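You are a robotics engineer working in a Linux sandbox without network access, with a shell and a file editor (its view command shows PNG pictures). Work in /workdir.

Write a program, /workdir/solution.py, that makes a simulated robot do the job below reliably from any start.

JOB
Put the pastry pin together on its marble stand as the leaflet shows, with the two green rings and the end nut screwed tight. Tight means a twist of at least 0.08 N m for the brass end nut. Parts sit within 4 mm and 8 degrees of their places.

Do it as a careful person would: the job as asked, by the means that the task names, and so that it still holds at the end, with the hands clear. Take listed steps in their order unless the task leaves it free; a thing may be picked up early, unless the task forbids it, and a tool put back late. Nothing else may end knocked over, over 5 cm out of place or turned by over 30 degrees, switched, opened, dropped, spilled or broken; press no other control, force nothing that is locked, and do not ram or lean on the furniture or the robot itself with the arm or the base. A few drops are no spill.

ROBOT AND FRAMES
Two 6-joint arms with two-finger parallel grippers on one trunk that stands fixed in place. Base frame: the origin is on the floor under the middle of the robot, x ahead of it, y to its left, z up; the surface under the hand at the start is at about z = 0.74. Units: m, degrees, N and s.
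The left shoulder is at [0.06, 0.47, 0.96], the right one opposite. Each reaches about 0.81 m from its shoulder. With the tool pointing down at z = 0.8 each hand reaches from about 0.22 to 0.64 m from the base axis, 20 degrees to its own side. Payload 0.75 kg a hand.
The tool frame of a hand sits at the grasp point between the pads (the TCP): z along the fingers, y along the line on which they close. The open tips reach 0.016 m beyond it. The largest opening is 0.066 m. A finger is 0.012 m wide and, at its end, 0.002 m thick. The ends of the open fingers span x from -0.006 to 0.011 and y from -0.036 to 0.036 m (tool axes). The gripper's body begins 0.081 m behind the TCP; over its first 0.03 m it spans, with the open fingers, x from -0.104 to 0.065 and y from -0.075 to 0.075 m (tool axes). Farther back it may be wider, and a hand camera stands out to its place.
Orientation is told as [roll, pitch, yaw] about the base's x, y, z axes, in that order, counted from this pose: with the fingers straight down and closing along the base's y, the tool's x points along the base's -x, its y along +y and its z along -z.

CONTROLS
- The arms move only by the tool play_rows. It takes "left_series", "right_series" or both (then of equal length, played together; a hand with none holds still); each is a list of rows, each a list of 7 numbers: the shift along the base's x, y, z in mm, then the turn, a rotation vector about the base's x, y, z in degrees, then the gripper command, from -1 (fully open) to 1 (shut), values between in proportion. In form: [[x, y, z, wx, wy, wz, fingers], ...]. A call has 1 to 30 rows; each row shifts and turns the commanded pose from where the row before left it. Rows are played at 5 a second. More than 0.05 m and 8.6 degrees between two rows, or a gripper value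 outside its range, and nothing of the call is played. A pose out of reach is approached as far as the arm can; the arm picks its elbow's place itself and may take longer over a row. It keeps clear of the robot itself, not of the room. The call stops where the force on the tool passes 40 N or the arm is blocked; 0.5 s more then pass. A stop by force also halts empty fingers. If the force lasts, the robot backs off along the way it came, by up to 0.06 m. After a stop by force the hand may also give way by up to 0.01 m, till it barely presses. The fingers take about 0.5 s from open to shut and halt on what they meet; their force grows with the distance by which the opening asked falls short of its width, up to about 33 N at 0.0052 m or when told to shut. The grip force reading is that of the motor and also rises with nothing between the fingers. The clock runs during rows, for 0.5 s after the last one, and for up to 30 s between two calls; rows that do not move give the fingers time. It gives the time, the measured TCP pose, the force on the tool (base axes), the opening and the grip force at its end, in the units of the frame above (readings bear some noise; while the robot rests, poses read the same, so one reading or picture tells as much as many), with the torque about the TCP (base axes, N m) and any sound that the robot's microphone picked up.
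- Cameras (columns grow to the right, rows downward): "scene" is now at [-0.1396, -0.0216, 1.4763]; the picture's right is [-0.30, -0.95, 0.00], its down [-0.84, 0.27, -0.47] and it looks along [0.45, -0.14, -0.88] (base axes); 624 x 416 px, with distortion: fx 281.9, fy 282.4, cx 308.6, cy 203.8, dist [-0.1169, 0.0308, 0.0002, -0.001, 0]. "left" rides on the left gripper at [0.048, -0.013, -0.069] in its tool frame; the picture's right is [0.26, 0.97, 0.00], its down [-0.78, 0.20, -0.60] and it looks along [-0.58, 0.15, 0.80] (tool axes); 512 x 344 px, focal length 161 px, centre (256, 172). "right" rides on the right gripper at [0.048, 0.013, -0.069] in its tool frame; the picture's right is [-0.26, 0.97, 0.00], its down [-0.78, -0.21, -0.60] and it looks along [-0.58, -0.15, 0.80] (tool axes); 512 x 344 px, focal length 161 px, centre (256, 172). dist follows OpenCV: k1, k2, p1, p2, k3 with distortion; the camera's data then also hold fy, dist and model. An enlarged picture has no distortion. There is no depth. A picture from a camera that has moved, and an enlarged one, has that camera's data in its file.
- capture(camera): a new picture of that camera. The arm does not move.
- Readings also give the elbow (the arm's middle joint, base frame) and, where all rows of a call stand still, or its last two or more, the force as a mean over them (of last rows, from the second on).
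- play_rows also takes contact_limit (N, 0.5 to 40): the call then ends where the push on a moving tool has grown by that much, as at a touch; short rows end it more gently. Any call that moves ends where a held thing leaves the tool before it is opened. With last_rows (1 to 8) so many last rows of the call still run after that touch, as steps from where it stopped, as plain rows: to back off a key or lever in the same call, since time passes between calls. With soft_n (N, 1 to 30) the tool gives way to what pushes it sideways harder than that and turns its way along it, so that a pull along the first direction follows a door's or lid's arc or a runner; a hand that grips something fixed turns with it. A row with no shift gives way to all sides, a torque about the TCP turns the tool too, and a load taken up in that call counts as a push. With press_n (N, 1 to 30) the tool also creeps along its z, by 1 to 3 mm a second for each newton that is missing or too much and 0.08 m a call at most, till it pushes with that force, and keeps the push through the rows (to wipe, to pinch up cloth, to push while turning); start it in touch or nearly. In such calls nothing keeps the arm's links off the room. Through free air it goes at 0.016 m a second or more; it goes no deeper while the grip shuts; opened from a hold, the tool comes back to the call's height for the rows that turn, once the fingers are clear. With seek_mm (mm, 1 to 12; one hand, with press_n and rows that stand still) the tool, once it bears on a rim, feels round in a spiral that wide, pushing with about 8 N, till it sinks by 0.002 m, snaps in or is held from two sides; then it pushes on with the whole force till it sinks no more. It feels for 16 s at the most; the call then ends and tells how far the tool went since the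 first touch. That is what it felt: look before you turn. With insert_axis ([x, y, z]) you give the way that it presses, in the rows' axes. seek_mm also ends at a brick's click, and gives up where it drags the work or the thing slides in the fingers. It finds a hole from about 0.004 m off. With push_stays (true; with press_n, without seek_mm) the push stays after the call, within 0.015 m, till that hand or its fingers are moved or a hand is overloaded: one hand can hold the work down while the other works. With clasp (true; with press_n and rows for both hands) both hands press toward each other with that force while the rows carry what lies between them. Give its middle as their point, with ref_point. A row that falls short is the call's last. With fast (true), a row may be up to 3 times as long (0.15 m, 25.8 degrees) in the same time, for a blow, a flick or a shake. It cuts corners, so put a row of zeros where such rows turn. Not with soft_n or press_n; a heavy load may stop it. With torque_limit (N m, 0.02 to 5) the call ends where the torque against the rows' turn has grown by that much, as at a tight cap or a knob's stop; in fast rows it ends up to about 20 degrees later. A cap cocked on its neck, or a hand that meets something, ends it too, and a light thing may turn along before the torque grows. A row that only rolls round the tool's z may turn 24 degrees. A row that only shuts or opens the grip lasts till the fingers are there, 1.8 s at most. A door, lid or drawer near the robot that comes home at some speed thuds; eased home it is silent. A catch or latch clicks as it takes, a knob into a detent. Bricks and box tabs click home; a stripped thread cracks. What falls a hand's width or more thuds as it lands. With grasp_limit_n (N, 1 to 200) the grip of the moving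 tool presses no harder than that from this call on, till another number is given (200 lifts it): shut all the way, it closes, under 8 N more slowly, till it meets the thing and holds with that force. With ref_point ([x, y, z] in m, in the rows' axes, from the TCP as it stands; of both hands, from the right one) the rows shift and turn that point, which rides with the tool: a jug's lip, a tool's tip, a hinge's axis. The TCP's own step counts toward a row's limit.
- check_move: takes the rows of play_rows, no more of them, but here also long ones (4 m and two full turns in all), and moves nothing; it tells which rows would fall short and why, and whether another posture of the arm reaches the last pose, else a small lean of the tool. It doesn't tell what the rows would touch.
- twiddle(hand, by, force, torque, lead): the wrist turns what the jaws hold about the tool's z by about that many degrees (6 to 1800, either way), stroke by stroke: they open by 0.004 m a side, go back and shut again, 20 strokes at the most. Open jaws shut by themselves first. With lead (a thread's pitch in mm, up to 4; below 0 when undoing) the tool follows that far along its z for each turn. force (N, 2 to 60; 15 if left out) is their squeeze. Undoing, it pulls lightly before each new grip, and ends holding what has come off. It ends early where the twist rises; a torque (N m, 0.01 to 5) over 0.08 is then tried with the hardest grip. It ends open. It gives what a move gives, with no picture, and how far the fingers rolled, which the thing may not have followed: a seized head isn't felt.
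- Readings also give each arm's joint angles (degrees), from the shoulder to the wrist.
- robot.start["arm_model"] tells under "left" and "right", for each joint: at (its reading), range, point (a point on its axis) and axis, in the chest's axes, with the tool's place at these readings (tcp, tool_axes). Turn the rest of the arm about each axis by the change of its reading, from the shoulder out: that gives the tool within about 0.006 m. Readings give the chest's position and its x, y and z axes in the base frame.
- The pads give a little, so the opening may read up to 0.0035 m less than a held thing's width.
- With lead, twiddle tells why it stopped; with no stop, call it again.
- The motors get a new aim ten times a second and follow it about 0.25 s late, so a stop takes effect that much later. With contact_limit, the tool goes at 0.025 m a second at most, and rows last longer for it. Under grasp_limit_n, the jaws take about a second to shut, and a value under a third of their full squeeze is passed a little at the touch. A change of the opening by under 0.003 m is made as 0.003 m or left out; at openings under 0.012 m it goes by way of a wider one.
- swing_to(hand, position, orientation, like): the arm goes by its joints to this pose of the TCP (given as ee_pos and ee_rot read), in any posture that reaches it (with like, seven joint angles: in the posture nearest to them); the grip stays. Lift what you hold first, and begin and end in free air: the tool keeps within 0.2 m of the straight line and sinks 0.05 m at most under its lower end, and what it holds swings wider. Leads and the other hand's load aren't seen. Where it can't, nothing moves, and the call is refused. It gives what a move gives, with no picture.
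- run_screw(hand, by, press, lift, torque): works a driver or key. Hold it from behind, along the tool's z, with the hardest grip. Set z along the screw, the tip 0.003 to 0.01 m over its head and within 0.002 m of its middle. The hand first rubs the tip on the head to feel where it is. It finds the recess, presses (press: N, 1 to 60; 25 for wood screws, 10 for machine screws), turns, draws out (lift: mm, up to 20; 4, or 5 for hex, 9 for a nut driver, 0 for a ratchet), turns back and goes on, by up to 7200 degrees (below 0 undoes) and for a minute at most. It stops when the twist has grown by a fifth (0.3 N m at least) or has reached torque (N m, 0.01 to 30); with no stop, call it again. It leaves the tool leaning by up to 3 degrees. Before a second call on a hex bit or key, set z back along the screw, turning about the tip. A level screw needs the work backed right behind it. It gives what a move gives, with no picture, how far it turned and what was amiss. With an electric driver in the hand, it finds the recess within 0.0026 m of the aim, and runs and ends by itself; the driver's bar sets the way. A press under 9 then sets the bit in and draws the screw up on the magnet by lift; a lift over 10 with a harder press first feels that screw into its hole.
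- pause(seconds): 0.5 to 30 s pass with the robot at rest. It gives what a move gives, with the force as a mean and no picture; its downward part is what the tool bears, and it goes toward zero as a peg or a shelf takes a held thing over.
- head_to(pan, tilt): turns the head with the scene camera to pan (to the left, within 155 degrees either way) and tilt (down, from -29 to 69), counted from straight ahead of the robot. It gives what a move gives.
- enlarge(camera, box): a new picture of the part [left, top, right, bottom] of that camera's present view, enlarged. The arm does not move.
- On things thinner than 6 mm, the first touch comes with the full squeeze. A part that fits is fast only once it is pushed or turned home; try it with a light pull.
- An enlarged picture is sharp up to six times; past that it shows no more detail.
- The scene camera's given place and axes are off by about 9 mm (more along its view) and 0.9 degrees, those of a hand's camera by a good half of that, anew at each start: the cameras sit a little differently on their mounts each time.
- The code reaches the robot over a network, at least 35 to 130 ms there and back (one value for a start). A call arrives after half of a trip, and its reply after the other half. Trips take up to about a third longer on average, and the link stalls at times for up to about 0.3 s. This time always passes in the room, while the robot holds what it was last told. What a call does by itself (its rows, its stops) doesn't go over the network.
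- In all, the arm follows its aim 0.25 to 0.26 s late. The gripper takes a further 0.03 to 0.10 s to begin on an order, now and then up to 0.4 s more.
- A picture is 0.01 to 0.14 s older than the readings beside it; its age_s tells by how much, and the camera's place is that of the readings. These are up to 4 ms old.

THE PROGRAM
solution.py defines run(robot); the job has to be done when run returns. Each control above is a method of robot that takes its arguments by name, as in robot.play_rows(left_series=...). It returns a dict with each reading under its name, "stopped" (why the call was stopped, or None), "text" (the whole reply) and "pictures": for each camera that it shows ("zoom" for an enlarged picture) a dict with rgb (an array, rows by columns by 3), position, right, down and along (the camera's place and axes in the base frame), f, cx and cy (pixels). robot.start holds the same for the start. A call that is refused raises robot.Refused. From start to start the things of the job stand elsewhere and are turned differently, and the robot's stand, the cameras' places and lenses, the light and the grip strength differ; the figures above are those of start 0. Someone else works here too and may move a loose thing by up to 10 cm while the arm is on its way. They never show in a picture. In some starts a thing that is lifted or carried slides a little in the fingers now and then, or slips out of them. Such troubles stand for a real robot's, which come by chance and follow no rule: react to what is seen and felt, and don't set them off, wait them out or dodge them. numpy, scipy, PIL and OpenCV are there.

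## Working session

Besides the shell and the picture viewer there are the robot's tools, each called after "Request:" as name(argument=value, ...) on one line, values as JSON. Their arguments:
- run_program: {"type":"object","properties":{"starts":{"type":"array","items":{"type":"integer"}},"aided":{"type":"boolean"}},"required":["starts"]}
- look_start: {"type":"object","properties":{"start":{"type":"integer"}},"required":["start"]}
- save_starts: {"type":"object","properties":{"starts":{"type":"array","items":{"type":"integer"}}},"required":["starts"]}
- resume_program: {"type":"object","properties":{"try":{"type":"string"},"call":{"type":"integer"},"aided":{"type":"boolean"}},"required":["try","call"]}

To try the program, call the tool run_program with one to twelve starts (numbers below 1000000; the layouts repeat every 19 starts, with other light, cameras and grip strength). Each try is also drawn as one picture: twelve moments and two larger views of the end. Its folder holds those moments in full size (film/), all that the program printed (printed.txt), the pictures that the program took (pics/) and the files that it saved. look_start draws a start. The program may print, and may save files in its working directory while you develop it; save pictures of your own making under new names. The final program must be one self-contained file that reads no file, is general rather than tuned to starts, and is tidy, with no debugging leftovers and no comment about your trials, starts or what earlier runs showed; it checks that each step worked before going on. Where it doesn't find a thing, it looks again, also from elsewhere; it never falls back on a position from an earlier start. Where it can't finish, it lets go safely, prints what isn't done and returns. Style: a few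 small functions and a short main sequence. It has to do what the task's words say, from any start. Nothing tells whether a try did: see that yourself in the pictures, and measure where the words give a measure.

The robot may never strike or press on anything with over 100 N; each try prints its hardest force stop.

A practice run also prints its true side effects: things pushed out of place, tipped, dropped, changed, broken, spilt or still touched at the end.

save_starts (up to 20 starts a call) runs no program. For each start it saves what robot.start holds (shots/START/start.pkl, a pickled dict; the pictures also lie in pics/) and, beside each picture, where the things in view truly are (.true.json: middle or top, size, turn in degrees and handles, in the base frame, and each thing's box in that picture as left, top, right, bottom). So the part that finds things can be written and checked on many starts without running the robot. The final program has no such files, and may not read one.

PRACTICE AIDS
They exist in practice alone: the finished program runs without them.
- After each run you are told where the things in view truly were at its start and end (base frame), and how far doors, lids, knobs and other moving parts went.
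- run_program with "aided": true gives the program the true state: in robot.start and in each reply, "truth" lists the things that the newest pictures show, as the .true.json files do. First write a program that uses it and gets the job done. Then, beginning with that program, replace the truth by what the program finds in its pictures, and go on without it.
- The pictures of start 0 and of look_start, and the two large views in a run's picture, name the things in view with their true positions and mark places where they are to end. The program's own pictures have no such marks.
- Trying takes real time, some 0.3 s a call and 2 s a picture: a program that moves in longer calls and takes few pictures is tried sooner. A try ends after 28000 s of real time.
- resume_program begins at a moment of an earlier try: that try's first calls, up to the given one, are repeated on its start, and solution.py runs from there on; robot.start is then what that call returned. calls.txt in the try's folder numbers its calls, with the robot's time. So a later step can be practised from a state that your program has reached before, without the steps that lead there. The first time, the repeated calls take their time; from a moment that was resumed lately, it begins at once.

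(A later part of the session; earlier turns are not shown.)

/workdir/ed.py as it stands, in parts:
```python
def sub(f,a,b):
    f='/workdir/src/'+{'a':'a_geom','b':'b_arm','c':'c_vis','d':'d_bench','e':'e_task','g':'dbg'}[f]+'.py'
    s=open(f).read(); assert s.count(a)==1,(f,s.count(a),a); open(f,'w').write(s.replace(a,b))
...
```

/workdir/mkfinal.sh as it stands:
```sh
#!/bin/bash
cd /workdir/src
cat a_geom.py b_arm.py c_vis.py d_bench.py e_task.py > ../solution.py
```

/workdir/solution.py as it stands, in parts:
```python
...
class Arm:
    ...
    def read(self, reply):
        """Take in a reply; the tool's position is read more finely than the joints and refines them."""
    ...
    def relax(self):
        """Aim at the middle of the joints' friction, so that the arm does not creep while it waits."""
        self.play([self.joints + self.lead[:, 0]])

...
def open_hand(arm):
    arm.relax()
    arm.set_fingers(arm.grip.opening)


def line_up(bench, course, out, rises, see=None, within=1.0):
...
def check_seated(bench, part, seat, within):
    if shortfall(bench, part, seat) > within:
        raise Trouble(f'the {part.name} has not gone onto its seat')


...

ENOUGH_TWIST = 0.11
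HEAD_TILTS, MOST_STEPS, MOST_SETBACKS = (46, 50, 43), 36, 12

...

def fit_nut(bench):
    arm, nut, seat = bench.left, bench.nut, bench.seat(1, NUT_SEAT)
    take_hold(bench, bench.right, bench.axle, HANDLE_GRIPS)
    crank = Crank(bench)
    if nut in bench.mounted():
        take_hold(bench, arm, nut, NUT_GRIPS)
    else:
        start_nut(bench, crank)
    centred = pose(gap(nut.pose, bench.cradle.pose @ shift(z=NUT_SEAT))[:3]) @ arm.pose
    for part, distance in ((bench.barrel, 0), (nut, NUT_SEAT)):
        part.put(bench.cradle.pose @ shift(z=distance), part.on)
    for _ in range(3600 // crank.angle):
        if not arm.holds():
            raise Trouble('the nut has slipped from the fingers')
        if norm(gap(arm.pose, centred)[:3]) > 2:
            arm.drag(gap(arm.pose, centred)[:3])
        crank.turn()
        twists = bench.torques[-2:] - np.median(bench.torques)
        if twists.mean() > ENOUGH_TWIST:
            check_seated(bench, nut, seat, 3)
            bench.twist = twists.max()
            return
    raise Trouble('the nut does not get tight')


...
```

```bash
cd /workdir && cat ed.py && python3 - <<'EOF'
from ed import *
sub('e','''ENOUGH_TWIST = 0.11
''','''FREE_STROKES, ENOUGH_TWIST = 30, {2: 0.11, 8: 0.08}
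''')
sub('e','''    arm.relax()
    with suppress(Trouble):
        for _ in range(500 // crank.angle):''','''    arm.relax()
    bench.torques = []
    with suppress(Trouble):
        for _ in range(500 // crank.angle):''')
sub('e','''def fit_nut(bench):
''','''def tight_twist(torques):
    """The rise of the torque over that of the free-running nut, or 0 if too small; few strokes need a margin."""
    rises = np.array(torques) - np.median(torques[:FREE_STROKES])
    twists = {enough: np.median(rises[-strokes:]) for strokes, enough in ENOUGH_TWIST.items()}
    return max(twist if twist > enough else 0 for enough, twist in twists.items())


def fit_nut(bench):
''')
sub('e','''    for _ in range(3600 // crank.angle):''','''    for _ in range(max(4100 // crank.angle - len(bench.torques), 12)):''')
sub('e','''        twists = bench.torques[-2:] - np.median(bench.torques)
        if twists.mean() > ENOUGH_TWIST:
            check_seated(bench, nut, seat, 3)
            bench.twist = twists.max()
            return
''','''        if twist := tight_twist(bench.torques):
            check_seated(bench, nut, seat, 3)
            bench.twist = twist
            return
''')
EOF
./mkfinal.sh && diff final_v2.py solution.py; python3 unused.py; awk 'length>120' solution.py | wc -l; python3 - <<'EOF'
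import re, numpy as np, importlib.util
s=importlib.util.spec_from_file_location('s','/workdir/solution.py'); m=importlib.util.module_from_spec(s); s.loader.exec_module(m)
for n in (2008,1002,2006,2011):
    t=[float(x) for x in re.findall(r'mean (\S+)',open(f'/workdir/runs/065_start{n}/printed.txt').read())]
    print(n,[(k,round(m.tight_twist(t[:k]),2)) for k in range(1,len(t)+1) if m.tight_twist(t[:k])][:2])
rng=np.random.default_rng(0); hits=0
for _ in range(500):
    t=list(np.r_[np.zeros(43),np.full(39,0.086)]+rng.normal(0,0.016,82)-0.13*(rng.random(82)<0.08))
    k=next((k for k in range(1,83) if m.tight_twist(t[:k])),None); hits+=k is not None and k>43; assert k is None or k>43
print(hits/500)
EOF
cp solution.py final_v3.py; cp -r src src_v11
```

```text
def sub(f,a,b):
    f='/workdir/src/'+{'a':'a_geom','b':'b_arm','c':'c_vis','d':'d_bench','e':'e_task','g':'dbg'}[f]+'.py'
    s=open(f).read(); assert s.count(a)==1,(f,s.count(a),a); open(f,'w').write(s.replace(a,b))
def func(f,name,new):
    """replace a top-level def/class or method by name"""
    import re
    f='/workdir/src/'+{'a':'a_geom','b':'b_arm','c':'c_vis','d':'d_bench','e':'e_task','g':'dbg'}[f]+'.py'
    L=open(f).read().split('\n'); hits=[i for i,l in enumerate(L) if re.match(r'\s{0,4}(def|class) '+name+r'\b',l)]; assert len(hits)==1,(name,hits)
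    i=hits[0]; ind=len(L[i])-len(L[i].lstrip()); j=i+1
    while j<len(L) and (not L[j].strip() or len(L[j])-len(L[j].lstrip())>ind): j+=1
    while not L[j-1].strip(): j-=1
    new=new.strip('\n').split('\n') if new else []
    if not new:
        while j<len(L) and not L[j].strip(): j+=1
    open(f,'w').write('\n'.join(L[:i]+new+L[j:]))
1235c1235
< ENOUGH_TWIST = 0.11
---
> FREE_STROKES, ENOUGH_TWIST = 30, {2: 0.11, 8: 0.08}
1458a1459
>     bench.torques = []
1469a1471,1477
> def tight_twist(torques):
>     """The rise of the torque over that of the free-running nut, or 0 if too small; few strokes need a margin."""
>     rises = np.array(torques) - np.median(torques[:FREE_STROKES])
>     twists = {enough: np.median(rises[-strokes:]) for strokes, enough in ENOUGH_TWIST.items()}
>     return max(twist if twist > enough else 0 for enough, twist in twists.items())
> 
> 
1481c1489
<     for _ in range(3600 // crank.angle):
---
>     for _ in range(max(4100 // crank.angle - len(bench.torques), 12)):
1487,1488c1495
<         twists = bench.torques[-2:] - np.median(bench.torques)
<         if twists.mean() > ENOUGH_TWIST:
---
>         if twist := tight_twist(bench.torques):
1490c1497
<             bench.twist = twists.max()
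---
>             bench.twist = twist
unused local edges eye
1576 lines; longest 120 over120 0
0
2008 [(45, np.float64(0.15)), (46, np.float64(0.16))]
1002 [(33, np.float64(0.17)), (34, np.float64(0.17))]
2006 [(27, np.float64(0.21)), (28, np.float64(0.22))]
2011 [(33, np.float64(0.11)), (34, np.float64(0.14))]
Traceback (most recent call last):
  File "<stdin>", line 9, in <module>
AssertionError
```

```bash
cd /workdir && python3 - <<'EOF'
import numpy as np, importlib.util
s=importlib.util.spec_from_file_location('s','/workdir/solution.py'); m=importlib.util.module_from_spec(s); s.loader.exec_module(m)
rng=np.random.default_rng(0); early=[]; hits=0
for _ in range(1000):
    t=list(np.r_[np.zeros(43),np.full(39,0.086)]+rng.normal(0,0.016,82)-0.13*(rng.random(82)<0.08))
    ks=[k for k in range(1,83) if m.tight_twist(t[:k])]; early+=[k for k in ks if k<=43]; hits+=any(k>43 for k in ks)
print('early',early,'found',hits/1000)
EOF
grep -n "def edges" -A8 solution.py
```

```text
early [5] found 1.0
97:    def edges(self, eye):
98-        """Points on the rims and on the outline as seen from eye, with their directions."""
99-        found = [self.circle(z, r, int(16 + 1.5 * r)) for z, r in np.vstack([self.outer, self.bore]) if r]
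100-        for (z0, r0), (z1, r1) in zip(self.outer, self.outer[1:]):
101-            if r0 == r1 and z1 - z0 > 3:
102-                z = np.linspace(z0, z1, int(6 + (z1 - z0) / 5))[1:-1]
103-                for sign in (1, -1):
104-                    angle = np.arctan2(eye[1], eye[0]) + sign * np.arccos(r0 / max(r0, norm(eye[:2])))
105-                    found.append((grid([r0 * np.cos(angle)], [r0 * np.sin(angle)], z), grid([0], [0], 0 * z + 1)))
--
140:    def edges(self, eye):
141-        return self.points, self.directions
142-
143-    def hides(self, eye, points):
144-        hidden = np.zeros(len(points), bool)
145-        for planes in self.planes:
146-            height = points @ planes[:, :3].T + planes[:, 3] + 0.1
147-            rate = (eye - points) @ planes[:, :3].T + 1e-9
148-            enter = np.where(rate < 0, -height / rate, 0).max(1)
```

Request:
run_program(starts=[3000,3001,3002,3003,3004,3005,3006,3007,3008,3009,3010,3011])

```text
start 3000: the program ran to its end; ended at 1076 s after 538 calls; force stops 0; side effects: none; picture: runs/075_start3000/film.png
truly, at the start (base frame, m): marble pin stand middle [0.519, 0.092, 0.762], turned -95.0 degrees; pin barrel middle [0.416, 0.021, 0.781], turned -179.0 degrees; green gauge ring middle [0.523, -0.095, 0.744], turned -128.0 degrees; green gauge ring middle [0.438, -0.27, 0.744], turned -138.0 degrees; handled axle middle [0.349, -0.03, 0.766], turned 87.0 degrees; loose pin handle middle [0.381, 0.221, 0.775], turned -34.0 degrees; brass end nut middle [0.46, 0.223, 0.749], turned -48.0 degrees; tamarind ball middle [0.44, 0.317, 0.755], turned -97.0 degrees; orange gauge ring middle [0.525, 0.215, 0.744], turned -90.0 degrees; coconut tart middle [0.525, 0.317,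 0.751], turned -90.0 degrees; notched rest middle [0.387, -0.03, 0.754], turned -89.0 degrees; coconut tart middle [0.44, 0.393, 0.751], turned -97.0 degrees; coconut drop middle [0.525, 0.393, 0.754], turned -90.0 degrees; pink coconut square middle [0.61, 0.317, 0.754], turned -83.0 degrees; pink coconut square middle [0.61, 0.393, 0.754], turned -83.0 degrees; pastry pin leaflet middle [0.696, -0.011, 0.873], turned -86.0 degrees
truly, at the end (base frame, m): marble pin stand middle [0.52, 0.092, 0.762], turned -95.0 degrees; pin barrel middle [0.52, 0.093, 0.79], turned -5.0 degrees; green gauge ring middle [0.513, 0.008, 0.789], turned -5.0 degrees; green gauge ring middle [0.528, 0.177, 0.789], turned -5.0 degrees; handled axle middle [0.521, 0.098, 0.789], turned 175.0 degrees; loose pin handle middle [0.531, 0.218, 0.788], turned 175.0 degrees; brass end nut middle [0.534, 0.262, 0.789], turned -5.0 degrees; short divider middle [0.352, 0.575, 0.759], turned -90.0 degrees; short divider middle [0.381, 0.575, 0.759], turned -90.0 degrees; short divider middle [0.41, 0.575, 0.759], turned -90.0 degrees; coconut tart middle [0.44, 0.393, 0.751], turned -97.0 degrees; long divider middle [0.439, 0.575, 0.759], turned -90.0 degrees; divider rack middle [0.41, 0.575, 0.747], turned -90.0 degrees; long divider middle [0.468, 0.575, 0.759], turned -90.0 degrees; tamarind ball middle [0.44, 0.317, 0.755], turned -97.0 degrees; coconut drop middle [0.525, 0.393, 0.754], turned -90.0 degrees
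The pin is together; the nut took a twist of 0.12 N m.

start 3001: the program ran to its end; ended at 1100 s after 538 calls; force stops 0; side effects: none; picture: runs/075_start3001/film.png
truly, at the start (base frame, m): marble pin stand middle [0.478, -0.02, 0.762], turned -90.0 degrees; pin barrel middle [0.386, 0.054, 0.781], turned -175.0 degrees; green gauge ring middle [0.404, -0.159, 0.744], turned -73.0 degrees; green gauge ring middle [0.382, -0.263, 0.744], turned -18.0 degrees; handled axle middle [0.322, -0.001, 0.766], turned 91.0 degrees; loose pin handle middle [0.387, 0.252, 0.775], turned 41.0 degrees; brass end nut middle [0.299, 0.225, 0.749], turned -38.0 degrees; notched rest middle [0.36, 0.002, 0.754], turned -85.0 degrees; orange gauge ring middle [0.475, -0.245, 0.744], turned -90.0 degrees; tamarind ball middle [0.39, 0.317, 0.755], turned -97.0 degrees; orange gauge ring middle [0.475, 0.215, 0.744], turned -90.0 degrees; coconut tart middle [0.475, 0.317, 0.751], turned -90.0 degrees; coconut tart middle [0.39, 0.393, 0.751], turned -97.0 degrees; pastry pin leaflet middle [0.653, -0.052, 0.873], turned -97.0 degrees; coconut drop middle [0.475, 0.393, 0.754], turned -90.0 degrees; pink coconut square middle [0.56, 0.317, 0.754], turned -83.0 degrees
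truly, at the end (base frame, m): marble pin stand middle [0.478, -0.02, 0.762], turned -90.0 degrees; pin barrel middle [0.478, -0.022, 0.79], turned -179.0 degrees; green gauge ring middle [0.477, -0.106, 0.789], turned 180.0 degrees; green gauge ring middle [0.478, 0.065, 0.789], turned 0.0 degrees; handled axle middle [0.478, -0.017, 0.789], turned 3.0 degrees; loose pin handle middle [0.478, 0.104, 0.788], turned 180.0 degrees; brass end nut middle [0.478, 0.148, 0.789], turned 0.0 degrees; short divider middle [0.302, 0.575, 0.759], turned -90.0 degrees; short divider middle [0.331, 0.575, 0.759], turned -90.0 degrees; short divider middle [0.36, 0.575, 0.759], turned -90.0 degrees; coconut tart middle [0.39, 0.393, 0.751], turned -97.0 degrees; long divider middle [0.389, 0.575, 0.759], turned -90.0 degrees; divider rack middle [0.36, 0.575, 0.747], turned -90.0 degrees; long divider middle [0.418, 0.575, 0.759], turned -90.0 degrees; tamarind ball middle [0.39, 0.317, 0.755], turned -97.0 degrees; coconut drop middle [0.475, 0.393, 0.754], turned -90.0 degrees
The pin is together; the nut took a twist of 0.18 N m.

start 3002: the program ran to its end; ended at 1020 s after 492 calls; force stops 0; side effects: none; picture: runs/075_start3002/film.png
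truly, at the start (base frame, m): marble pin stand middle [0.475, -0.059, 0.762], turned -92.0 degrees; pin barrel middle [0.396, 0.02, 0.781], turned 179.0 degrees; green gauge ring middle [0.412, -0.172, 0.744], turned -97.0 degrees; green gauge ring middle [0.318, -0.255, 0.744], turned 119.0 degrees; handled axle middle [0.327, -0.029, 0.766], turned 85.0 degrees; loose pin handle middle [0.383, 0.217, 0.775], turned -93.0 degrees; brass end nut middle [0.322, 0.279, 0.749], turned 49.0 degrees; orange gauge ring middle [0.475, -0.245, 0.744], turned -90.0 degrees; notched rest middle [0.365, -0.03, 0.754], turned -91.0 degrees; orange gauge ring middle [0.475, 0.215, 0.744], turned -90.0 degrees; tamarind ball middle [0.39, 0.317, 0.755], turned -97.0 degrees; coconut tart middle [0.475, 0.317, 0.751], turned -90.0 degrees; pastry pin leaflet middle [0.654, 0.035, 0.873], turned -97.0 degrees; coconut tart middle [0.39, 0.393, 0.751], turned -97.0 degrees; pink coconut square middle [0.56, 0.317, 0.754], turned -83.0 degrees; coconut drop middle [0.475, 0.393, 0.754], turned -90.0 degrees
truly, at the end (base frame, m): marble pin stand middle [0.475, -0.059, 0.762], turned -90.0 degrees; pin barrel middle [0.475, -0.06, 0.79], turned -12.0 degrees; green gauge ring middle [0.474, -0.145, 0.789], turned 180.0 degrees; green gauge ring middle [0.475, 0.024, 0.789], turned 180.0 degrees; handled axle middle [0.475, -0.056, 0.789], turned 180.0 degrees; loose pin handle middle [0.475, 0.065, 0.788], turned 0.0 degrees; brass end nut middle [0.476, 0.109, 0.789], turned 0.0 degrees; short divider middle [0.302, 0.575, 0.759], turned -90.0 degrees; short divider middle [0.331, 0.575, 0.759], turned -90.0 degrees; short divider middle [0.36, 0.575, 0.759], turned -90.0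 degrees; long divider middle [0.389, 0.575, 0.759], turned -90.0 degrees; coconut tart middle [0.39, 0.393, 0.751], turned -97.0 degrees; divider rack middle [0.36, 0.575, 0.747], turned -90.0 degrees; long divider middle [0.418, 0.575, 0.759], turned -90.0 degrees; tamarind ball middle [0.39, 0.317, 0.755], turned -97.0 degrees; coconut drop middle [0.475, 0.393, 0.754], turned -90.0 degrees
The pin is together; the nut took a twist of 0.19 N m.

start 3003: the program ran to its end; ended at 1199 s after 596 calls; force stops 0; side effects: none; picture: runs/075_start3003/film.png
truly, at the start (base frame, m): marble pin stand middle [0.528, -0.07, 0.762], turned -90.0 degrees; pin barrel middle [0.431, -0.032, 0.781], turned 175.0 degrees; green gauge ring middle [0.463, -0.206, 0.744], turned -82.0 degrees; green gauge ring middle [0.376, -0.294, 0.744], turned 175.0 degrees; handled axle middle [0.359, -0.076, 0.766], turned 81.0 degrees; loose pin handle middle [0.38, 0.157, 0.775], turned -22.0 degrees; brass end nut middle [0.441, 0.168, 0.749], turned 117.0 degrees; orange gauge ring middle [0.525, -0.295, 0.744], turned -90.0 degrees; notched rest middle [0.397, -0.079, 0.754], turned -95.0 degrees; pastry pin leaflet middle [0.692, -0.101, 0.873], turned -89.0 degrees; tamarind ball middle [0.44, 0.267, 0.755], turned -97.0 degrees; orange gauge ring middle [0.525, 0.165, 0.744], turned -90.0 degrees; coconut tart middle [0.44, 0.343, 0.751], turned -97.0 degrees; coconut tart middle [0.525, 0.267, 0.751], turned -90.0 degrees
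truly, at the end (base frame, m): marble pin stand middle [0.53, -0.071, 0.762], turned -90.0 degrees; pin barrel middle [0.53, -0.07, 0.79], turned -2.0 degrees; green gauge ring middle [0.53, -0.155, 0.789], turned 0.0 degrees; green gauge ring middle [0.53, 0.014, 0.789], turned -180.0 degrees; handled axle middle [0.53, -0.065, 0.789], turned 0.0 degrees; loose pin handle middle [0.529, 0.056, 0.788], turned 0.0 degrees; brass end nut middle [0.529, 0.1, 0.789], turned -180.0 degrees; short divider middle [0.352, 0.525, 0.759], turned -90.0 degrees; short divider middle [0.381, 0.525, 0.759], turned -90.0 degrees; short divider middle [0.41, 0.525, 0.759], turned -90.0 degrees; long divider middle [0.439, 0.525, 0.759], turned -90.0 degrees; divider rack middle [0.41, 0.525, 0.747], turned -90.0 degrees; long divider middle [0.468, 0.525, 0.759], turned -90.0 degrees; coconut tart middle [0.44, 0.343, 0.751], turned -97.0 degrees; tamarind ball middle [0.44, 0.267, 0.755], turned -97.0 degrees; coconut drop middle [0.525, 0.343, 0.754], turned -90.0 degrees
While trying to screw the nut tight: the thread has not taken.
The pin is together; the nut took a twist of 0.13 N m.

start 3004: the program ran to its end; ended at 1180 s after 585 calls; force stops 0; side effects: none; picture: runs/075_start3004/film.png
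truly, at the start (base frame, m): marble pin stand middle [0.457, -0.104, 0.762], turned -94.0 degrees; pin barrel middle [0.375, -0.084, 0.781], turned 179.0 degrees; green gauge ring middle [0.46, -0.235, 0.744], turned 11.0 degrees; green gauge ring middle [0.309, -0.351, 0.744], turned 93.0 degrees; handled axle middle [0.305, -0.132, 0.766], turned 84.0 degrees; loose pin handle middle [0.385, 0.137, 0.775], turned 126.0 degrees; brass end nut middle [0.467, 0.003, 0.749], turned -133.0 degrees; orange gauge ring middle [0.475, 0.115, 0.744], turned -90.0 degrees; tamarind ball middle [0.39, 0.217, 0.755], turned -97.0 degrees; notched rest middle [0.343, -0.133, 0.754], turned -92.0 degrees; orange gauge ring middle [0.475, -0.345, 0.744], turned -90.0 degrees; coconut tart middle [0.475, 0.217, 0.751], turned -90.0 degrees; coconut tart middle [0.39, 0.293, 0.751], turned -97.0 degrees; pink coconut square middle [0.56, 0.217, 0.754], turned -83.0 degrees; coconut drop middle [0.475, 0.293, 0.754], turned -90.0 degrees; pastry pin leaflet middle [0.623, -0.112, 0.873], turned -90.0 degrees
truly, at the end (base frame, m): marble pin stand middle [0.458, -0.104, 0.762], turned -94.0 degrees; pin barrel middle [0.458, -0.104, 0.79], turned -4.0 degrees; green gauge ring middle [0.451, -0.188, 0.789], turned 176.0 degrees; green gauge ring middle [0.465, -0.02, 0.789], turned 176.0 degrees; handled axle middle [0.458, -0.1, 0.789], turned -4.0 degrees; loose pin handle middle [0.467, 0.021, 0.788], turned -4.0 degrees; brass end nut middle [0.471, 0.065, 0.789], turned -4.0 degrees; short divider middle [0.302, 0.475, 0.759], turned -90.0 degrees; short divider middle [0.331, 0.475, 0.759], turned -90.0 degrees; short divider middle [0.36, 0.475, 0.759], turned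 -90.0 degrees; long divider middle [0.389, 0.475, 0.759], turned -90.0 degrees; divider rack middle [0.36, 0.475, 0.747], turned -90.0 degrees; long divider middle [0.418, 0.475, 0.759], turned -90.0 degrees; coconut tart middle [0.39, 0.293, 0.751], turned -97.0 degrees; pink coconut square middle [0.39, 0.657, 0.754], turned -97.0 degrees; orange gauge ring middle [0.475, -0.345, 0.744], turned -90.0 degrees
The pin is together; the nut took a twist of 0.17 N m.

start 3005: the program ran to its end; ended at 1207 s after 603 calls; force stops 0; side effects: none; picture: runs/075_start3005/film.png
truly, at the start (base frame, m): marble pin stand middle [0.518, -0.02, 0.762], turned -82.0 degrees; pin barrel middle [0.412, -0.05, 0.781], turned -174.0 degrees; green gauge ring middle [0.495, -0.184, 0.744], turned -103.0 degrees; green gauge ring middle [0.413, -0.327, 0.744], turned -175.0 degrees; handled axle middle [0.35, -0.107, 0.766], turned 92.0 degrees; loose pin handle middle [0.411, 0.181, 0.775], turned 99.0 degrees; brass end nut middle [0.394, 0.128, 0.749], turned -16.0 degrees; notched rest middle [0.387, -0.103, 0.754], turned -84.0 degrees; tamarind ball middle [0.44, 0.267, 0.755], turned -97.0 degrees; orange gauge ring middle [0.525, 0.165, 0.744], turned -90.0 degrees; coconut tart middle [0.525, 0.267, 0.751], turned -90.0 degrees; coconut tart middle [0.44, 0.343, 0.751], turned -97.0 degrees; orange gauge ring middle [0.525, -0.295, 0.744], turned -90.0 degrees; coconut drop middle [0.525, 0.343, 0.754], turned -90.0 degrees; pink coconut square middle [0.61, 0.267, 0.754], turned -83.0 degrees; pink coconut square middle [0.61, 0.343, 0.754], turned -83.0 degrees
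truly, at the end (base frame, m): marble pin stand middle [0.518, -0.021, 0.762], turned -82.0 degrees; pin barrel middle [0.518, -0.022, 0.79], turned 8.0 degrees; green gauge ring middle [0.529, -0.105, 0.789], turned -172.0 degrees; green gauge ring middle [0.506, 0.064, 0.789], turned -172.0 degrees; handled axle middle [0.517, -0.017, 0.789], turned 8.0 degrees; loose pin handle middle [0.5, 0.103, 0.788], turned 8.0 degrees; brass end nut middle [0.495, 0.147, 0.789], turned -172.0 degrees; short divider middle [0.352, 0.525, 0.759], turned -90.0 degrees; short divider middle [0.381, 0.525, 0.759], turned -90.0 degrees; short divider middle [0.41, 0.525, 0.759], turned -90.0 degrees; long divider middle [0.439, 0.525, 0.759], turned -90.0 degrees; divider rack middle [0.41, 0.525, 0.747], turned -90.0 degrees; long divider middle [0.468, 0.525, 0.759], turned -90.0 degrees; coconut tart middle [0.44, 0.343, 0.751], turned -97.0 degrees; tamarind ball middle [0.44, 0.267, 0.755], turned -97.0 degrees; coconut drop middle [0.525, 0.343, 0.754], turned -90.0 degrees
While trying to screw the nut tight: the end nut is not where it was.
The pin is together; the nut took a twist of 0.12 N m.

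start 3006: the program ran to its end; ended at 983 s after 485 calls; force stops 0; side effects: none; picture: runs/075_start3006/film.png
truly, at the start (base frame, m): marble pin stand middle [0.528, -0.12, 0.762], turned -90.0 degrees; pin barrel middle [0.445, -0.04, 0.781], turned -179.0 degrees; green gauge ring middle [0.519, -0.259, 0.744], turned -95.0 degrees; green gauge ring middle [0.423, -0.333, 0.744], turned 150.0 degrees; handled axle middle [0.378, -0.092, 0.766], turned 87.0 degrees; loose pin handle middle [0.361, 0.119, 0.775], turned -73.0 degrees; brass end nut middle [0.384, 0.19, 0.749], turned 117.0 degrees; orange gauge ring middle [0.525, -0.345, 0.744], turned -90.0 degrees; notched rest middle [0.416, -0.091, 0.754], turned -89.0 degrees; pastry pin leaflet middle [0.684, -0.068, 0.873], turned -91.0 degrees; tamarind ball middle [0.44, 0.217, 0.755], turned -97.0 degrees; orange gauge ring middle [0.525, 0.115, 0.744], turned -90.0 degrees; coconut tart middle [0.44, 0.293, 0.751], turned -97.0 degrees; coconut tart middle [0.525, 0.217, 0.751], turned -90.0 degrees
truly, at the end (base frame, m): marble pin stand middle [0.527, -0.12, 0.762], turned -90.0 degrees; pin barrel middle [0.527, -0.121, 0.79], turned 0.0 degrees; green gauge ring middle [0.527, -0.206, 0.789], turned 180.0 degrees; green gauge ring middle [0.527, -0.037, 0.789], turned 180.0 degrees; handled axle middle [0.527, -0.117, 0.789], turned 0.0 degrees; loose pin handle middle [0.528, 0.004, 0.788], turned 180.0 degrees; brass end nut middle [0.528, 0.048, 0.789], turned 180.0 degrees; short divider middle [0.352, 0.475, 0.759], turned -90.0 degrees; short divider middle [0.381, 0.475, 0.759], turned -90.0 degrees; short divider middle [0.41, 0.475, 0.759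], turned -90.0 degrees; long divider middle [0.439, 0.475, 0.759], turned -90.0 degrees; divider rack middle [0.41, 0.475, 0.747], turned -90.0 degrees; long divider middle [0.468, 0.475, 0.759], turned -90.0 degrees; coconut tart middle [0.44, 0.293, 0.751], turned -97.0 degrees; pink coconut square middle [0.44, 0.657, 0.754], turned -97.0 degrees; orange gauge ring middle [0.525, -0.345, 0.744], turned -90.0 degrees
The pin is together; the nut took a twist of 0.15 N m.

start 3007: the program ran to its end; ended at 1285 s after 645 calls; force stops 0; side effects: none; picture: runs/075_start3007/film.png
truly, at the start (base frame, m): marble pin stand middle [0.468, 0.091, 0.762], turned -95.0 degrees; pin barrel middle [0.372, 0.109, 0.781], turned -176.0 degrees; green gauge ring middle [0.485, -0.054, 0.744], turned -105.0 degrees; green gauge ring middle [0.326, -0.17, 0.744], turned 179.0 degrees; handled axle middle [0.307, 0.056, 0.766], turned 89.0 degrees; loose pin handle middle [0.312, 0.263, 0.775], turned 17.0 degrees; brass end nut middle [0.487, 0.245, 0.749], turned -21.0 degrees; orange gauge ring middle [0.475, -0.145, 0.744], turned -90.0 degrees; orange gauge ring middle [0.475, 0.315, 0.744], turned -90.0 degrees; tamarind ball middle [0.39, 0.417, 0.755], turned -97.0 degrees; notched rest middle [0.345, 0.058, 0.754], turned -87.0 degrees; coconut tart middle [0.475, 0.417, 0.751], turned -90.0 degrees; coconut tart middle [0.39, 0.493, 0.751], turned -97.0 degrees; pink coconut square middle [0.56, 0.417, 0.754], turned -83.0 degrees; pastry pin leaflet middle [0.649, 0.046, 0.873], turned -87.0 degrees; coconut drop middle [0.475, 0.493, 0.754], turned -90.0 degrees
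truly, at the end (base frame, m): marble pin stand middle [0.47, 0.092, 0.762], turned -94.0 degrees; pin barrel middle [0.47, 0.093, 0.79], turned -4.0 degrees; green gauge ring middle [0.463, 0.009, 0.789], turned 176.0 degrees; green gauge ring middle [0.476, 0.177, 0.789], turned -4.0 degrees; handled axle middle [0.47, 0.097, 0.789], turned 176.0 degrees; loose pin handle middle [0.479, 0.218, 0.788], turned 176.0 degrees; brass end nut middle [0.483, 0.262, 0.789], turned 176.0 degrees; coconut tart middle [0.39, 0.493, 0.751], turned -97.0 degrees; tamarind ball middle [0.39, 0.417, 0.755], turned -97.0 degrees; coconut drop middle [0.475, 0.493, 0.754], turned -90.0 degrees; coconut tart middle [0.475, 0.417, 0.751], turned -90.0 degrees; short divider middle [0.331, 0.675, 0.759], turned -90.0 degrees; short divider middle [0.302, 0.675, 0.759], turned -90.0 degrees; short divider middle [0.36, 0.675, 0.759], turned -90.0 degrees; long divider middle [0.389, 0.675, 0.759], turned -90.0 degrees; divider rack middle [0.36, 0.675, 0.747], turned -90.0 degrees
While trying to fit the right ring: the green ring is not seen in line with its seat.
While trying to screw the nut tight: the left arm was stopped: stopped in row 6 (left hand): the held thing left the tool; the commanded pose is now the measured one.
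The pin is together; the nut took a twist of 0.14 N m.

start 3008: the program ran to its end; ended at 1045 s after 504 calls; force stops 0; side effects: none; picture: runs/075_start3008/film.png
truly, at the start (base frame, m): marble pin stand middle [0.525, -0.062, 0.762], turned -88.0 degrees; pin barrel middle [0.418, -0.014, 0.781], turned -174.0 degrees; green gauge ring middle [0.531, -0.194, 0.744], turned 112.0 degrees; green gauge ring middle [0.39, -0.302, 0.744], turned 111.0 degrees; handled axle middle [0.355, -0.071, 0.766], turned 92.0 degrees; loose pin handle middle [0.529, 0.069, 0.775], turned -8.0 degrees; brass end nut middle [0.446, 0.137, 0.749], turned -76.0 degrees; orange gauge ring middle [0.525, -0.295, 0.744], turned -90.0 degrees; notched rest middle [0.393, -0.067, 0.754], turned -84.0 degrees; tamarind ball middle [0.44, 0.267, 0.755], turned -97.0 degrees; pastry pin leaflet middle [0.71, -0.071, 0.873], turned -96.0 degrees; orange gauge ring middle [0.525, 0.165, 0.744], turned -90.0 degrees; coconut tart middle [0.44, 0.343, 0.751], turned -97.0 degrees; coconut tart middle [0.525, 0.267, 0.751], turned -90.0 degrees
truly, at the end (base frame, m): marble pin stand middle [0.525, -0.062, 0.762], turned -89.0 degrees; pin barrel middle [0.525, -0.063, 0.79], turned 1.0 degrees; green gauge ring middle [0.527, -0.147, 0.789], turned 1.0 degrees; green gauge ring middle [0.523, 0.022, 0.789], turned 1.0 degrees; handled axle middle [0.525, -0.058, 0.789], turned 1.0 degrees; loose pin handle middle [0.522, 0.063, 0.788], turned 1.0 degrees; brass end nut middle [0.521, 0.107, 0.789], turned 1.0 degrees; short divider middle [0.352, 0.525, 0.759], turned -90.0 degrees; short divider middle [0.381, 0.525, 0.759], turned -90.0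 degrees; short divider middle [0.41, 0.525, 0.759], turned -90.0 degrees; long divider middle [0.439, 0.525, 0.759], turned -90.0 degrees; divider rack middle [0.41, 0.525, 0.747], turned -90.0 degrees; long divider middle [0.468, 0.525, 0.759], turned -90.0 degrees; coconut tart middle [0.44, 0.343, 0.751], turned -97.0 degrees; tamarind ball middle [0.44, 0.267, 0.755], turned -97.0 degrees; coconut drop middle [0.525, 0.343, 0.754], turned -90.0 degrees
While trying to fit the left ring: the green ring is not where it was.
The pin is together; the nut took a twist of 0.14 N m.

start 3009: the program ran to its end; ended at 1022 s after 498 calls; force stops 0; side effects: none; picture: runs/075_start3009/film.png
truly, at the start (base frame, m): marble pin stand middle [0.449, -0.035, 0.762], turned -90.0 degrees; pin barrel middle [0.365, 0.005, 0.781], turned 178.0 degrees; green gauge ring middle [0.427, -0.16, 0.744], turned -85.0 degrees; green gauge ring middle [0.332, -0.27, 0.744], turned 126.0 degrees; handled axle middle [0.295, -0.042, 0.766], turned 84.0 degrees; loose pin handle middle [0.482, 0.133, 0.775], turned -54.0 degrees; brass end nut middle [0.395, 0.187, 0.749], turned 94.0 degrees; notched rest middle [0.333, -0.043, 0.754], turned -92.0 degrees; orange gauge ring middle [0.475, 0.215, 0.744], turned -90.0 degrees; tamarind ball middle [0.39, 0.317, 0.755], turned -97.0 degrees; coconut tart middle [0.475, 0.317, 0.751], turned -90.0 degrees; orange gauge ring middle [0.475, -0.245, 0.744], turned -90.0 degrees; coconut tart middle [0.39, 0.393, 0.751], turned -97.0 degrees; pink coconut square middle [0.56, 0.317, 0.754], turned -83.0 degrees; coconut drop middle [0.475, 0.393, 0.754], turned -90.0 degrees; pastry pin leaflet middle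 [0.671, 0.026, 0.873], turned -84.0 degrees
truly, at the end (base frame, m): marble pin stand middle [0.449, -0.035, 0.762], turned -90.0 degrees; pin barrel middle [0.449, -0.036, 0.79], turned -8.0 degrees; green gauge ring middle [0.45, -0.12, 0.789], turned 0.0 degrees; green gauge ring middle [0.449, 0.049, 0.789], turned 0.0 degrees; handled axle middle [0.449, -0.031, 0.789], turned -180.0 degrees; loose pin handle middle [0.448, 0.09, 0.788], turned 0.0 degrees; brass end nut middle [0.448, 0.134, 0.789], turned -180.0 degrees; short divider middle [0.302, 0.575, 0.759], turned -90.0 degrees; short divider middle [0.331, 0.575, 0.759], turned -90.0 degrees; short divider middle [0.36, 0.575, 0.759], turned -90.0 degrees; long divider middle [0.389, 0.575, 0.759], turned -90.0 degrees; coconut tart middle [0.39, 0.393, 0.751], turned -97.0 degrees; divider rack middle [0.36, 0.575, 0.747], turned -90.0 degrees; long divider middle [0.418, 0.575, 0.759], turned -90.0 degrees; tamarind ball middle [0.39, 0.317, 0.755], turned -97.0 degrees; coconut drop middle [0.475, 0.393, 0.754], turned -90.0 degrees
The pin is together; the nut took a twist of 0.15 N m.

start 3010: the program ran to its end; ended at 1092 s after 531 calls; force stops 1, the hardest at 40 N; side effects: none; picture: runs/075_start3010/film.png
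truly, at the start (base frame, m): marble pin stand middle [0.458, -0.037, 0.762], turned -75.0 degrees; pin barrel middle [0.363, 0.006, 0.781], turned 178.0 degrees; green gauge ring middle [0.448, 0.096, 0.744], turned 131.0 degrees; green gauge ring middle [0.377, -0.261, 0.744], turned -125.0 degrees; handled axle middle [0.293, -0.04, 0.766], turned 83.0 degrees; loose pin handle middle [0.369, 0.222, 0.775], turned 52.0 degrees; brass end nut middle [0.295, 0.281, 0.749], turned -131.0 degrees; notched rest middle [0.331, -0.042, 0.754], turned -93.0 degrees; tamarind ball middle [0.39, 0.317, 0.755], turned -97.0 degrees; orange gauge ring middle [0.475, 0.215, 0.744], turned -90.0 degrees; coconut tart middle [0.475, 0.317, 0.751], turned -90.0 degrees; coconut tart middle [0.39, 0.393, 0.751], turned -97.0 degrees; orange gauge ring middle [0.475, -0.245, 0.744], turned -90.0 degrees; coconut drop middle [0.475, 0.393, 0.754], turned -90.0 degrees; pink coconut square middle [0.56, 0.317, 0.754], turned -83.0 degrees; pastry pin leaflet middle [0.648, -0.034, 0.873], turned -83.0 degrees
truly, at the end (base frame, m): marble pin stand middle [0.462, -0.034, 0.762], turned -78.0 degrees; pin barrel middle [0.462, -0.035, 0.79], turned 12.0 degrees; green gauge ring middle [0.444, 0.048, 0.789], turned 12.0 degrees; green gauge ring middle [0.48, -0.117, 0.789], turned 12.0 degrees; handled axle middle [0.461, -0.03, 0.789], turned 12.0 degrees; loose pin handle middle [0.435, 0.088, 0.788], turned 12.0 degrees; brass end nut middle [0.425, 0.131, 0.789], turned -168.0 degrees; short divider middle [0.302, 0.575, 0.759], turned -90.0 degrees; short divider middle [0.331, 0.575, 0.759], turned -90.0 degrees; short divider middle [0.36, 0.575, 0.759], turned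 -90.0 degrees; coconut tart middle [0.39, 0.393, 0.751], turned -97.0 degrees; long divider middle [0.389, 0.575, 0.759], turned -90.0 degrees; divider rack middle [0.36, 0.575, 0.747], turned -90.0 degrees; long divider middle [0.418, 0.575, 0.759], turned -90.0 degrees; tamarind ball middle [0.39, 0.317, 0.755], turned -97.0 degrees; coconut drop middle [0.475, 0.393, 0.754], turned -90.0 degrees
While trying to move the loose handle aside: the loose handle is not where it was.
While trying to fit the left ring: the left arm was stopped: stopped in row 1 (left hand): the force on the tool passed its limit at 40 N (the readings are from after the stop); the commanded pose is now the measured one.
The pin is together; the nut took a twist of 0.23 N m.

start 3011: the program ran to its end; ended at 1128 s after 561 calls; force stops 0; side effects: none; picture: runs/075_start3011/film.png
truly, at the start (base frame, m): marble pin stand middle [0.516, -0.008, 0.762], turned -85.0 degrees; pin barrel middle [0.417, 0.009, 0.781], turned -175.0 degrees; green gauge ring middle [0.499, -0.126, 0.744], turned -97.0 degrees; green gauge ring middle [0.393, -0.278, 0.744], turned 77.0 degrees; handled axle middle [0.354, -0.047, 0.766], turned 91.0 degrees; loose pin handle middle [0.364, 0.245, 0.775], turned -80.0 degrees; brass end nut middle [0.551, 0.133, 0.749], turned 3.0 degrees; notched rest middle [0.391, -0.043, 0.754], turned -85.0 degrees; orange gauge ring middle [0.525, -0.245, 0.744], turned -90.0 degrees; pastry pin leaflet middle [0.699, -0.006, 0.873], turned -92.0 degrees; tamarind ball middle [0.44, 0.317, 0.755], turned -97.0 degrees; orange gauge ring middle [0.525, 0.215, 0.744], turned -90.0 degrees; coconut tart middle [0.525, 0.317, 0.751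], turned -90.0 degrees; coconut tart middle [0.44, 0.393, 0.751], turned -97.0 degrees; coconut drop middle [0.525, 0.393, 0.754], turned -90.0 degrees
truly, at the end (base frame, m): marble pin stand middle [0.518, -0.008, 0.762], turned -85.0 degrees; pin barrel middle [0.518, -0.007, 0.79], turned 5.0 degrees; green gauge ring middle [0.525, -0.091, 0.789], turned -175.0 degrees; green gauge ring middle [0.511, 0.077, 0.789], turned 5.0 degrees; handled axle middle [0.518, -0.002, 0.789], turned -175.0 degrees; loose pin handle middle [0.508, 0.119, 0.788], turned -175.0 degrees; brass end nut middle [0.504, 0.163, 0.789], turned -175.0 degrees; short divider middle [0.352, 0.575, 0.759], turned -90.0 degrees; short divider middle [0.381, 0.575, 0.759], turned -90.0 degrees; short divider middle [0.41, 0.575, 0.759], turned -90.0 degrees; coconut tart middle [0.44, 0.393, 0.751], turned -97.0 degrees; long divider middle [0.439, 0.575, 0.759], turned -90.0 degrees; divider rack middle [0.41, 0.575, 0.747], turned -90.0 degrees; long divider middle [0.468, 0.575, 0.759], turned -90.0 degrees; tamarind ball middle [0.44, 0.317, 0.755], turned -97.0 degrees; coconut drop middle [0.525, 0.393, 0.754], turned -90.0 degrees
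While trying to move the end nut aside: the left arm was stopped: stopped in row 15 (left hand): the held thing left the tool; the commanded pose is now the measured one.
The pin is together; the nut took a twist of 0.15 N m.
```

```bash
cd /workdir && python3 - <<'EOF'
import numpy as np
# stand x,y,yaw; barrel; ring; ring; axle; handle; nut (true end places, mm)
E={3000:[(520,92,-95),(520,93),(513,8),(528,177),(521,98),(531,218),(534,262)],
3001:[(478,-20,-90),(478,-22),(477,-106),(478,65),(478,-17),(478,104),(478,148)],
3002:[(475,-59,-90),(475,-60),(474,-145),(475,24),(475,-56),(475,65),(476,109)],
3003:[(530,-71,-90),(530,-70),(530,-155),(530,14),(530,-65),(529,56),(529,100)],
3004:[(458,-104,-94),(458,-104),(451,-188),(465,-20),(458,-100),(467,21),(471,65)],
3005:[(518,-21,-82),(518,-22),(529,-105),(506,64),(517,-17),(500,103),(495,147)],
3006:[(527,-120,-90),(527,-121),(527,-206),(527,-37),(527,-117),(528,4),(528,48)],
3007:[(470,92,-94),(470,93),(463,9),(476,177),(470,97),(479,218),(483,262)],
3008:[(525,-62,-89),(525,-63),(527,-147),(523,22),(525,-58),(522,63),(521,107)],
3009:[(449,-35,-90),(449,-36),(450,-120),(449,49),(449,-31),(448,90),(448,134)],
3010:[(462,-34,-78),(462,-35),(480,-117),(444,48),(461,-30),(435,88),(425,131)],
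3011:[(518,-8,-85),(518,-7),(525,-91),(511,77),(518,-2),(508,119),(504,163)]}
for n,(s,*p) in E.items():
    a=np.radians(s[2]%180); ax=np.array([np.cos(a),np.sin(a)])
    print(n,np.round([np.linalg.norm(np.array(q)-s[:2]-ax*d) for q,d in zip(p,(0,-84.5,84.5,5,125,169))],1))
EOF
grep -n . runs/075_start3010/calls.txt | head -0; ls runs/075_start3010/film
```

```text
3000 [1.  0.4 1.  1.2 1.5 1.8]
3001 [2.  1.8 0.5 2.  1.  1. ]
3002 [1.  1.8 1.5 2.  1.  1.4]
3003 [1.  0.5 0.5 1.  2.2 2.2]
3004 [0.  1.1 1.1 1.  0.4 1.3]
3005 [1.  0.8 1.3 1.  0.6 0.8]
3006 [1.  1.5 1.5 2.  1.4 1.4]
3007 [1.  1.7 0.7 0.3 1.3 1.9]
3008 [1.  0.7 0.7 1.  0.8 1.1]
3009 [1.  1.1 0.5 1.  1.  1. ]
3010 [1.  0.6 0.8 0.9 1.  1.9]
3011 [1.  1.2 0.9 1.1 2.6 2.7]
00_0s.png
01_50s.png
02_101s.png
03_132s.png
04_177s.png
05_252s.png
06_354s.png
07_495s.png
08_687s.png
09_809s.png
10_949s.png
11_1092s.png
```

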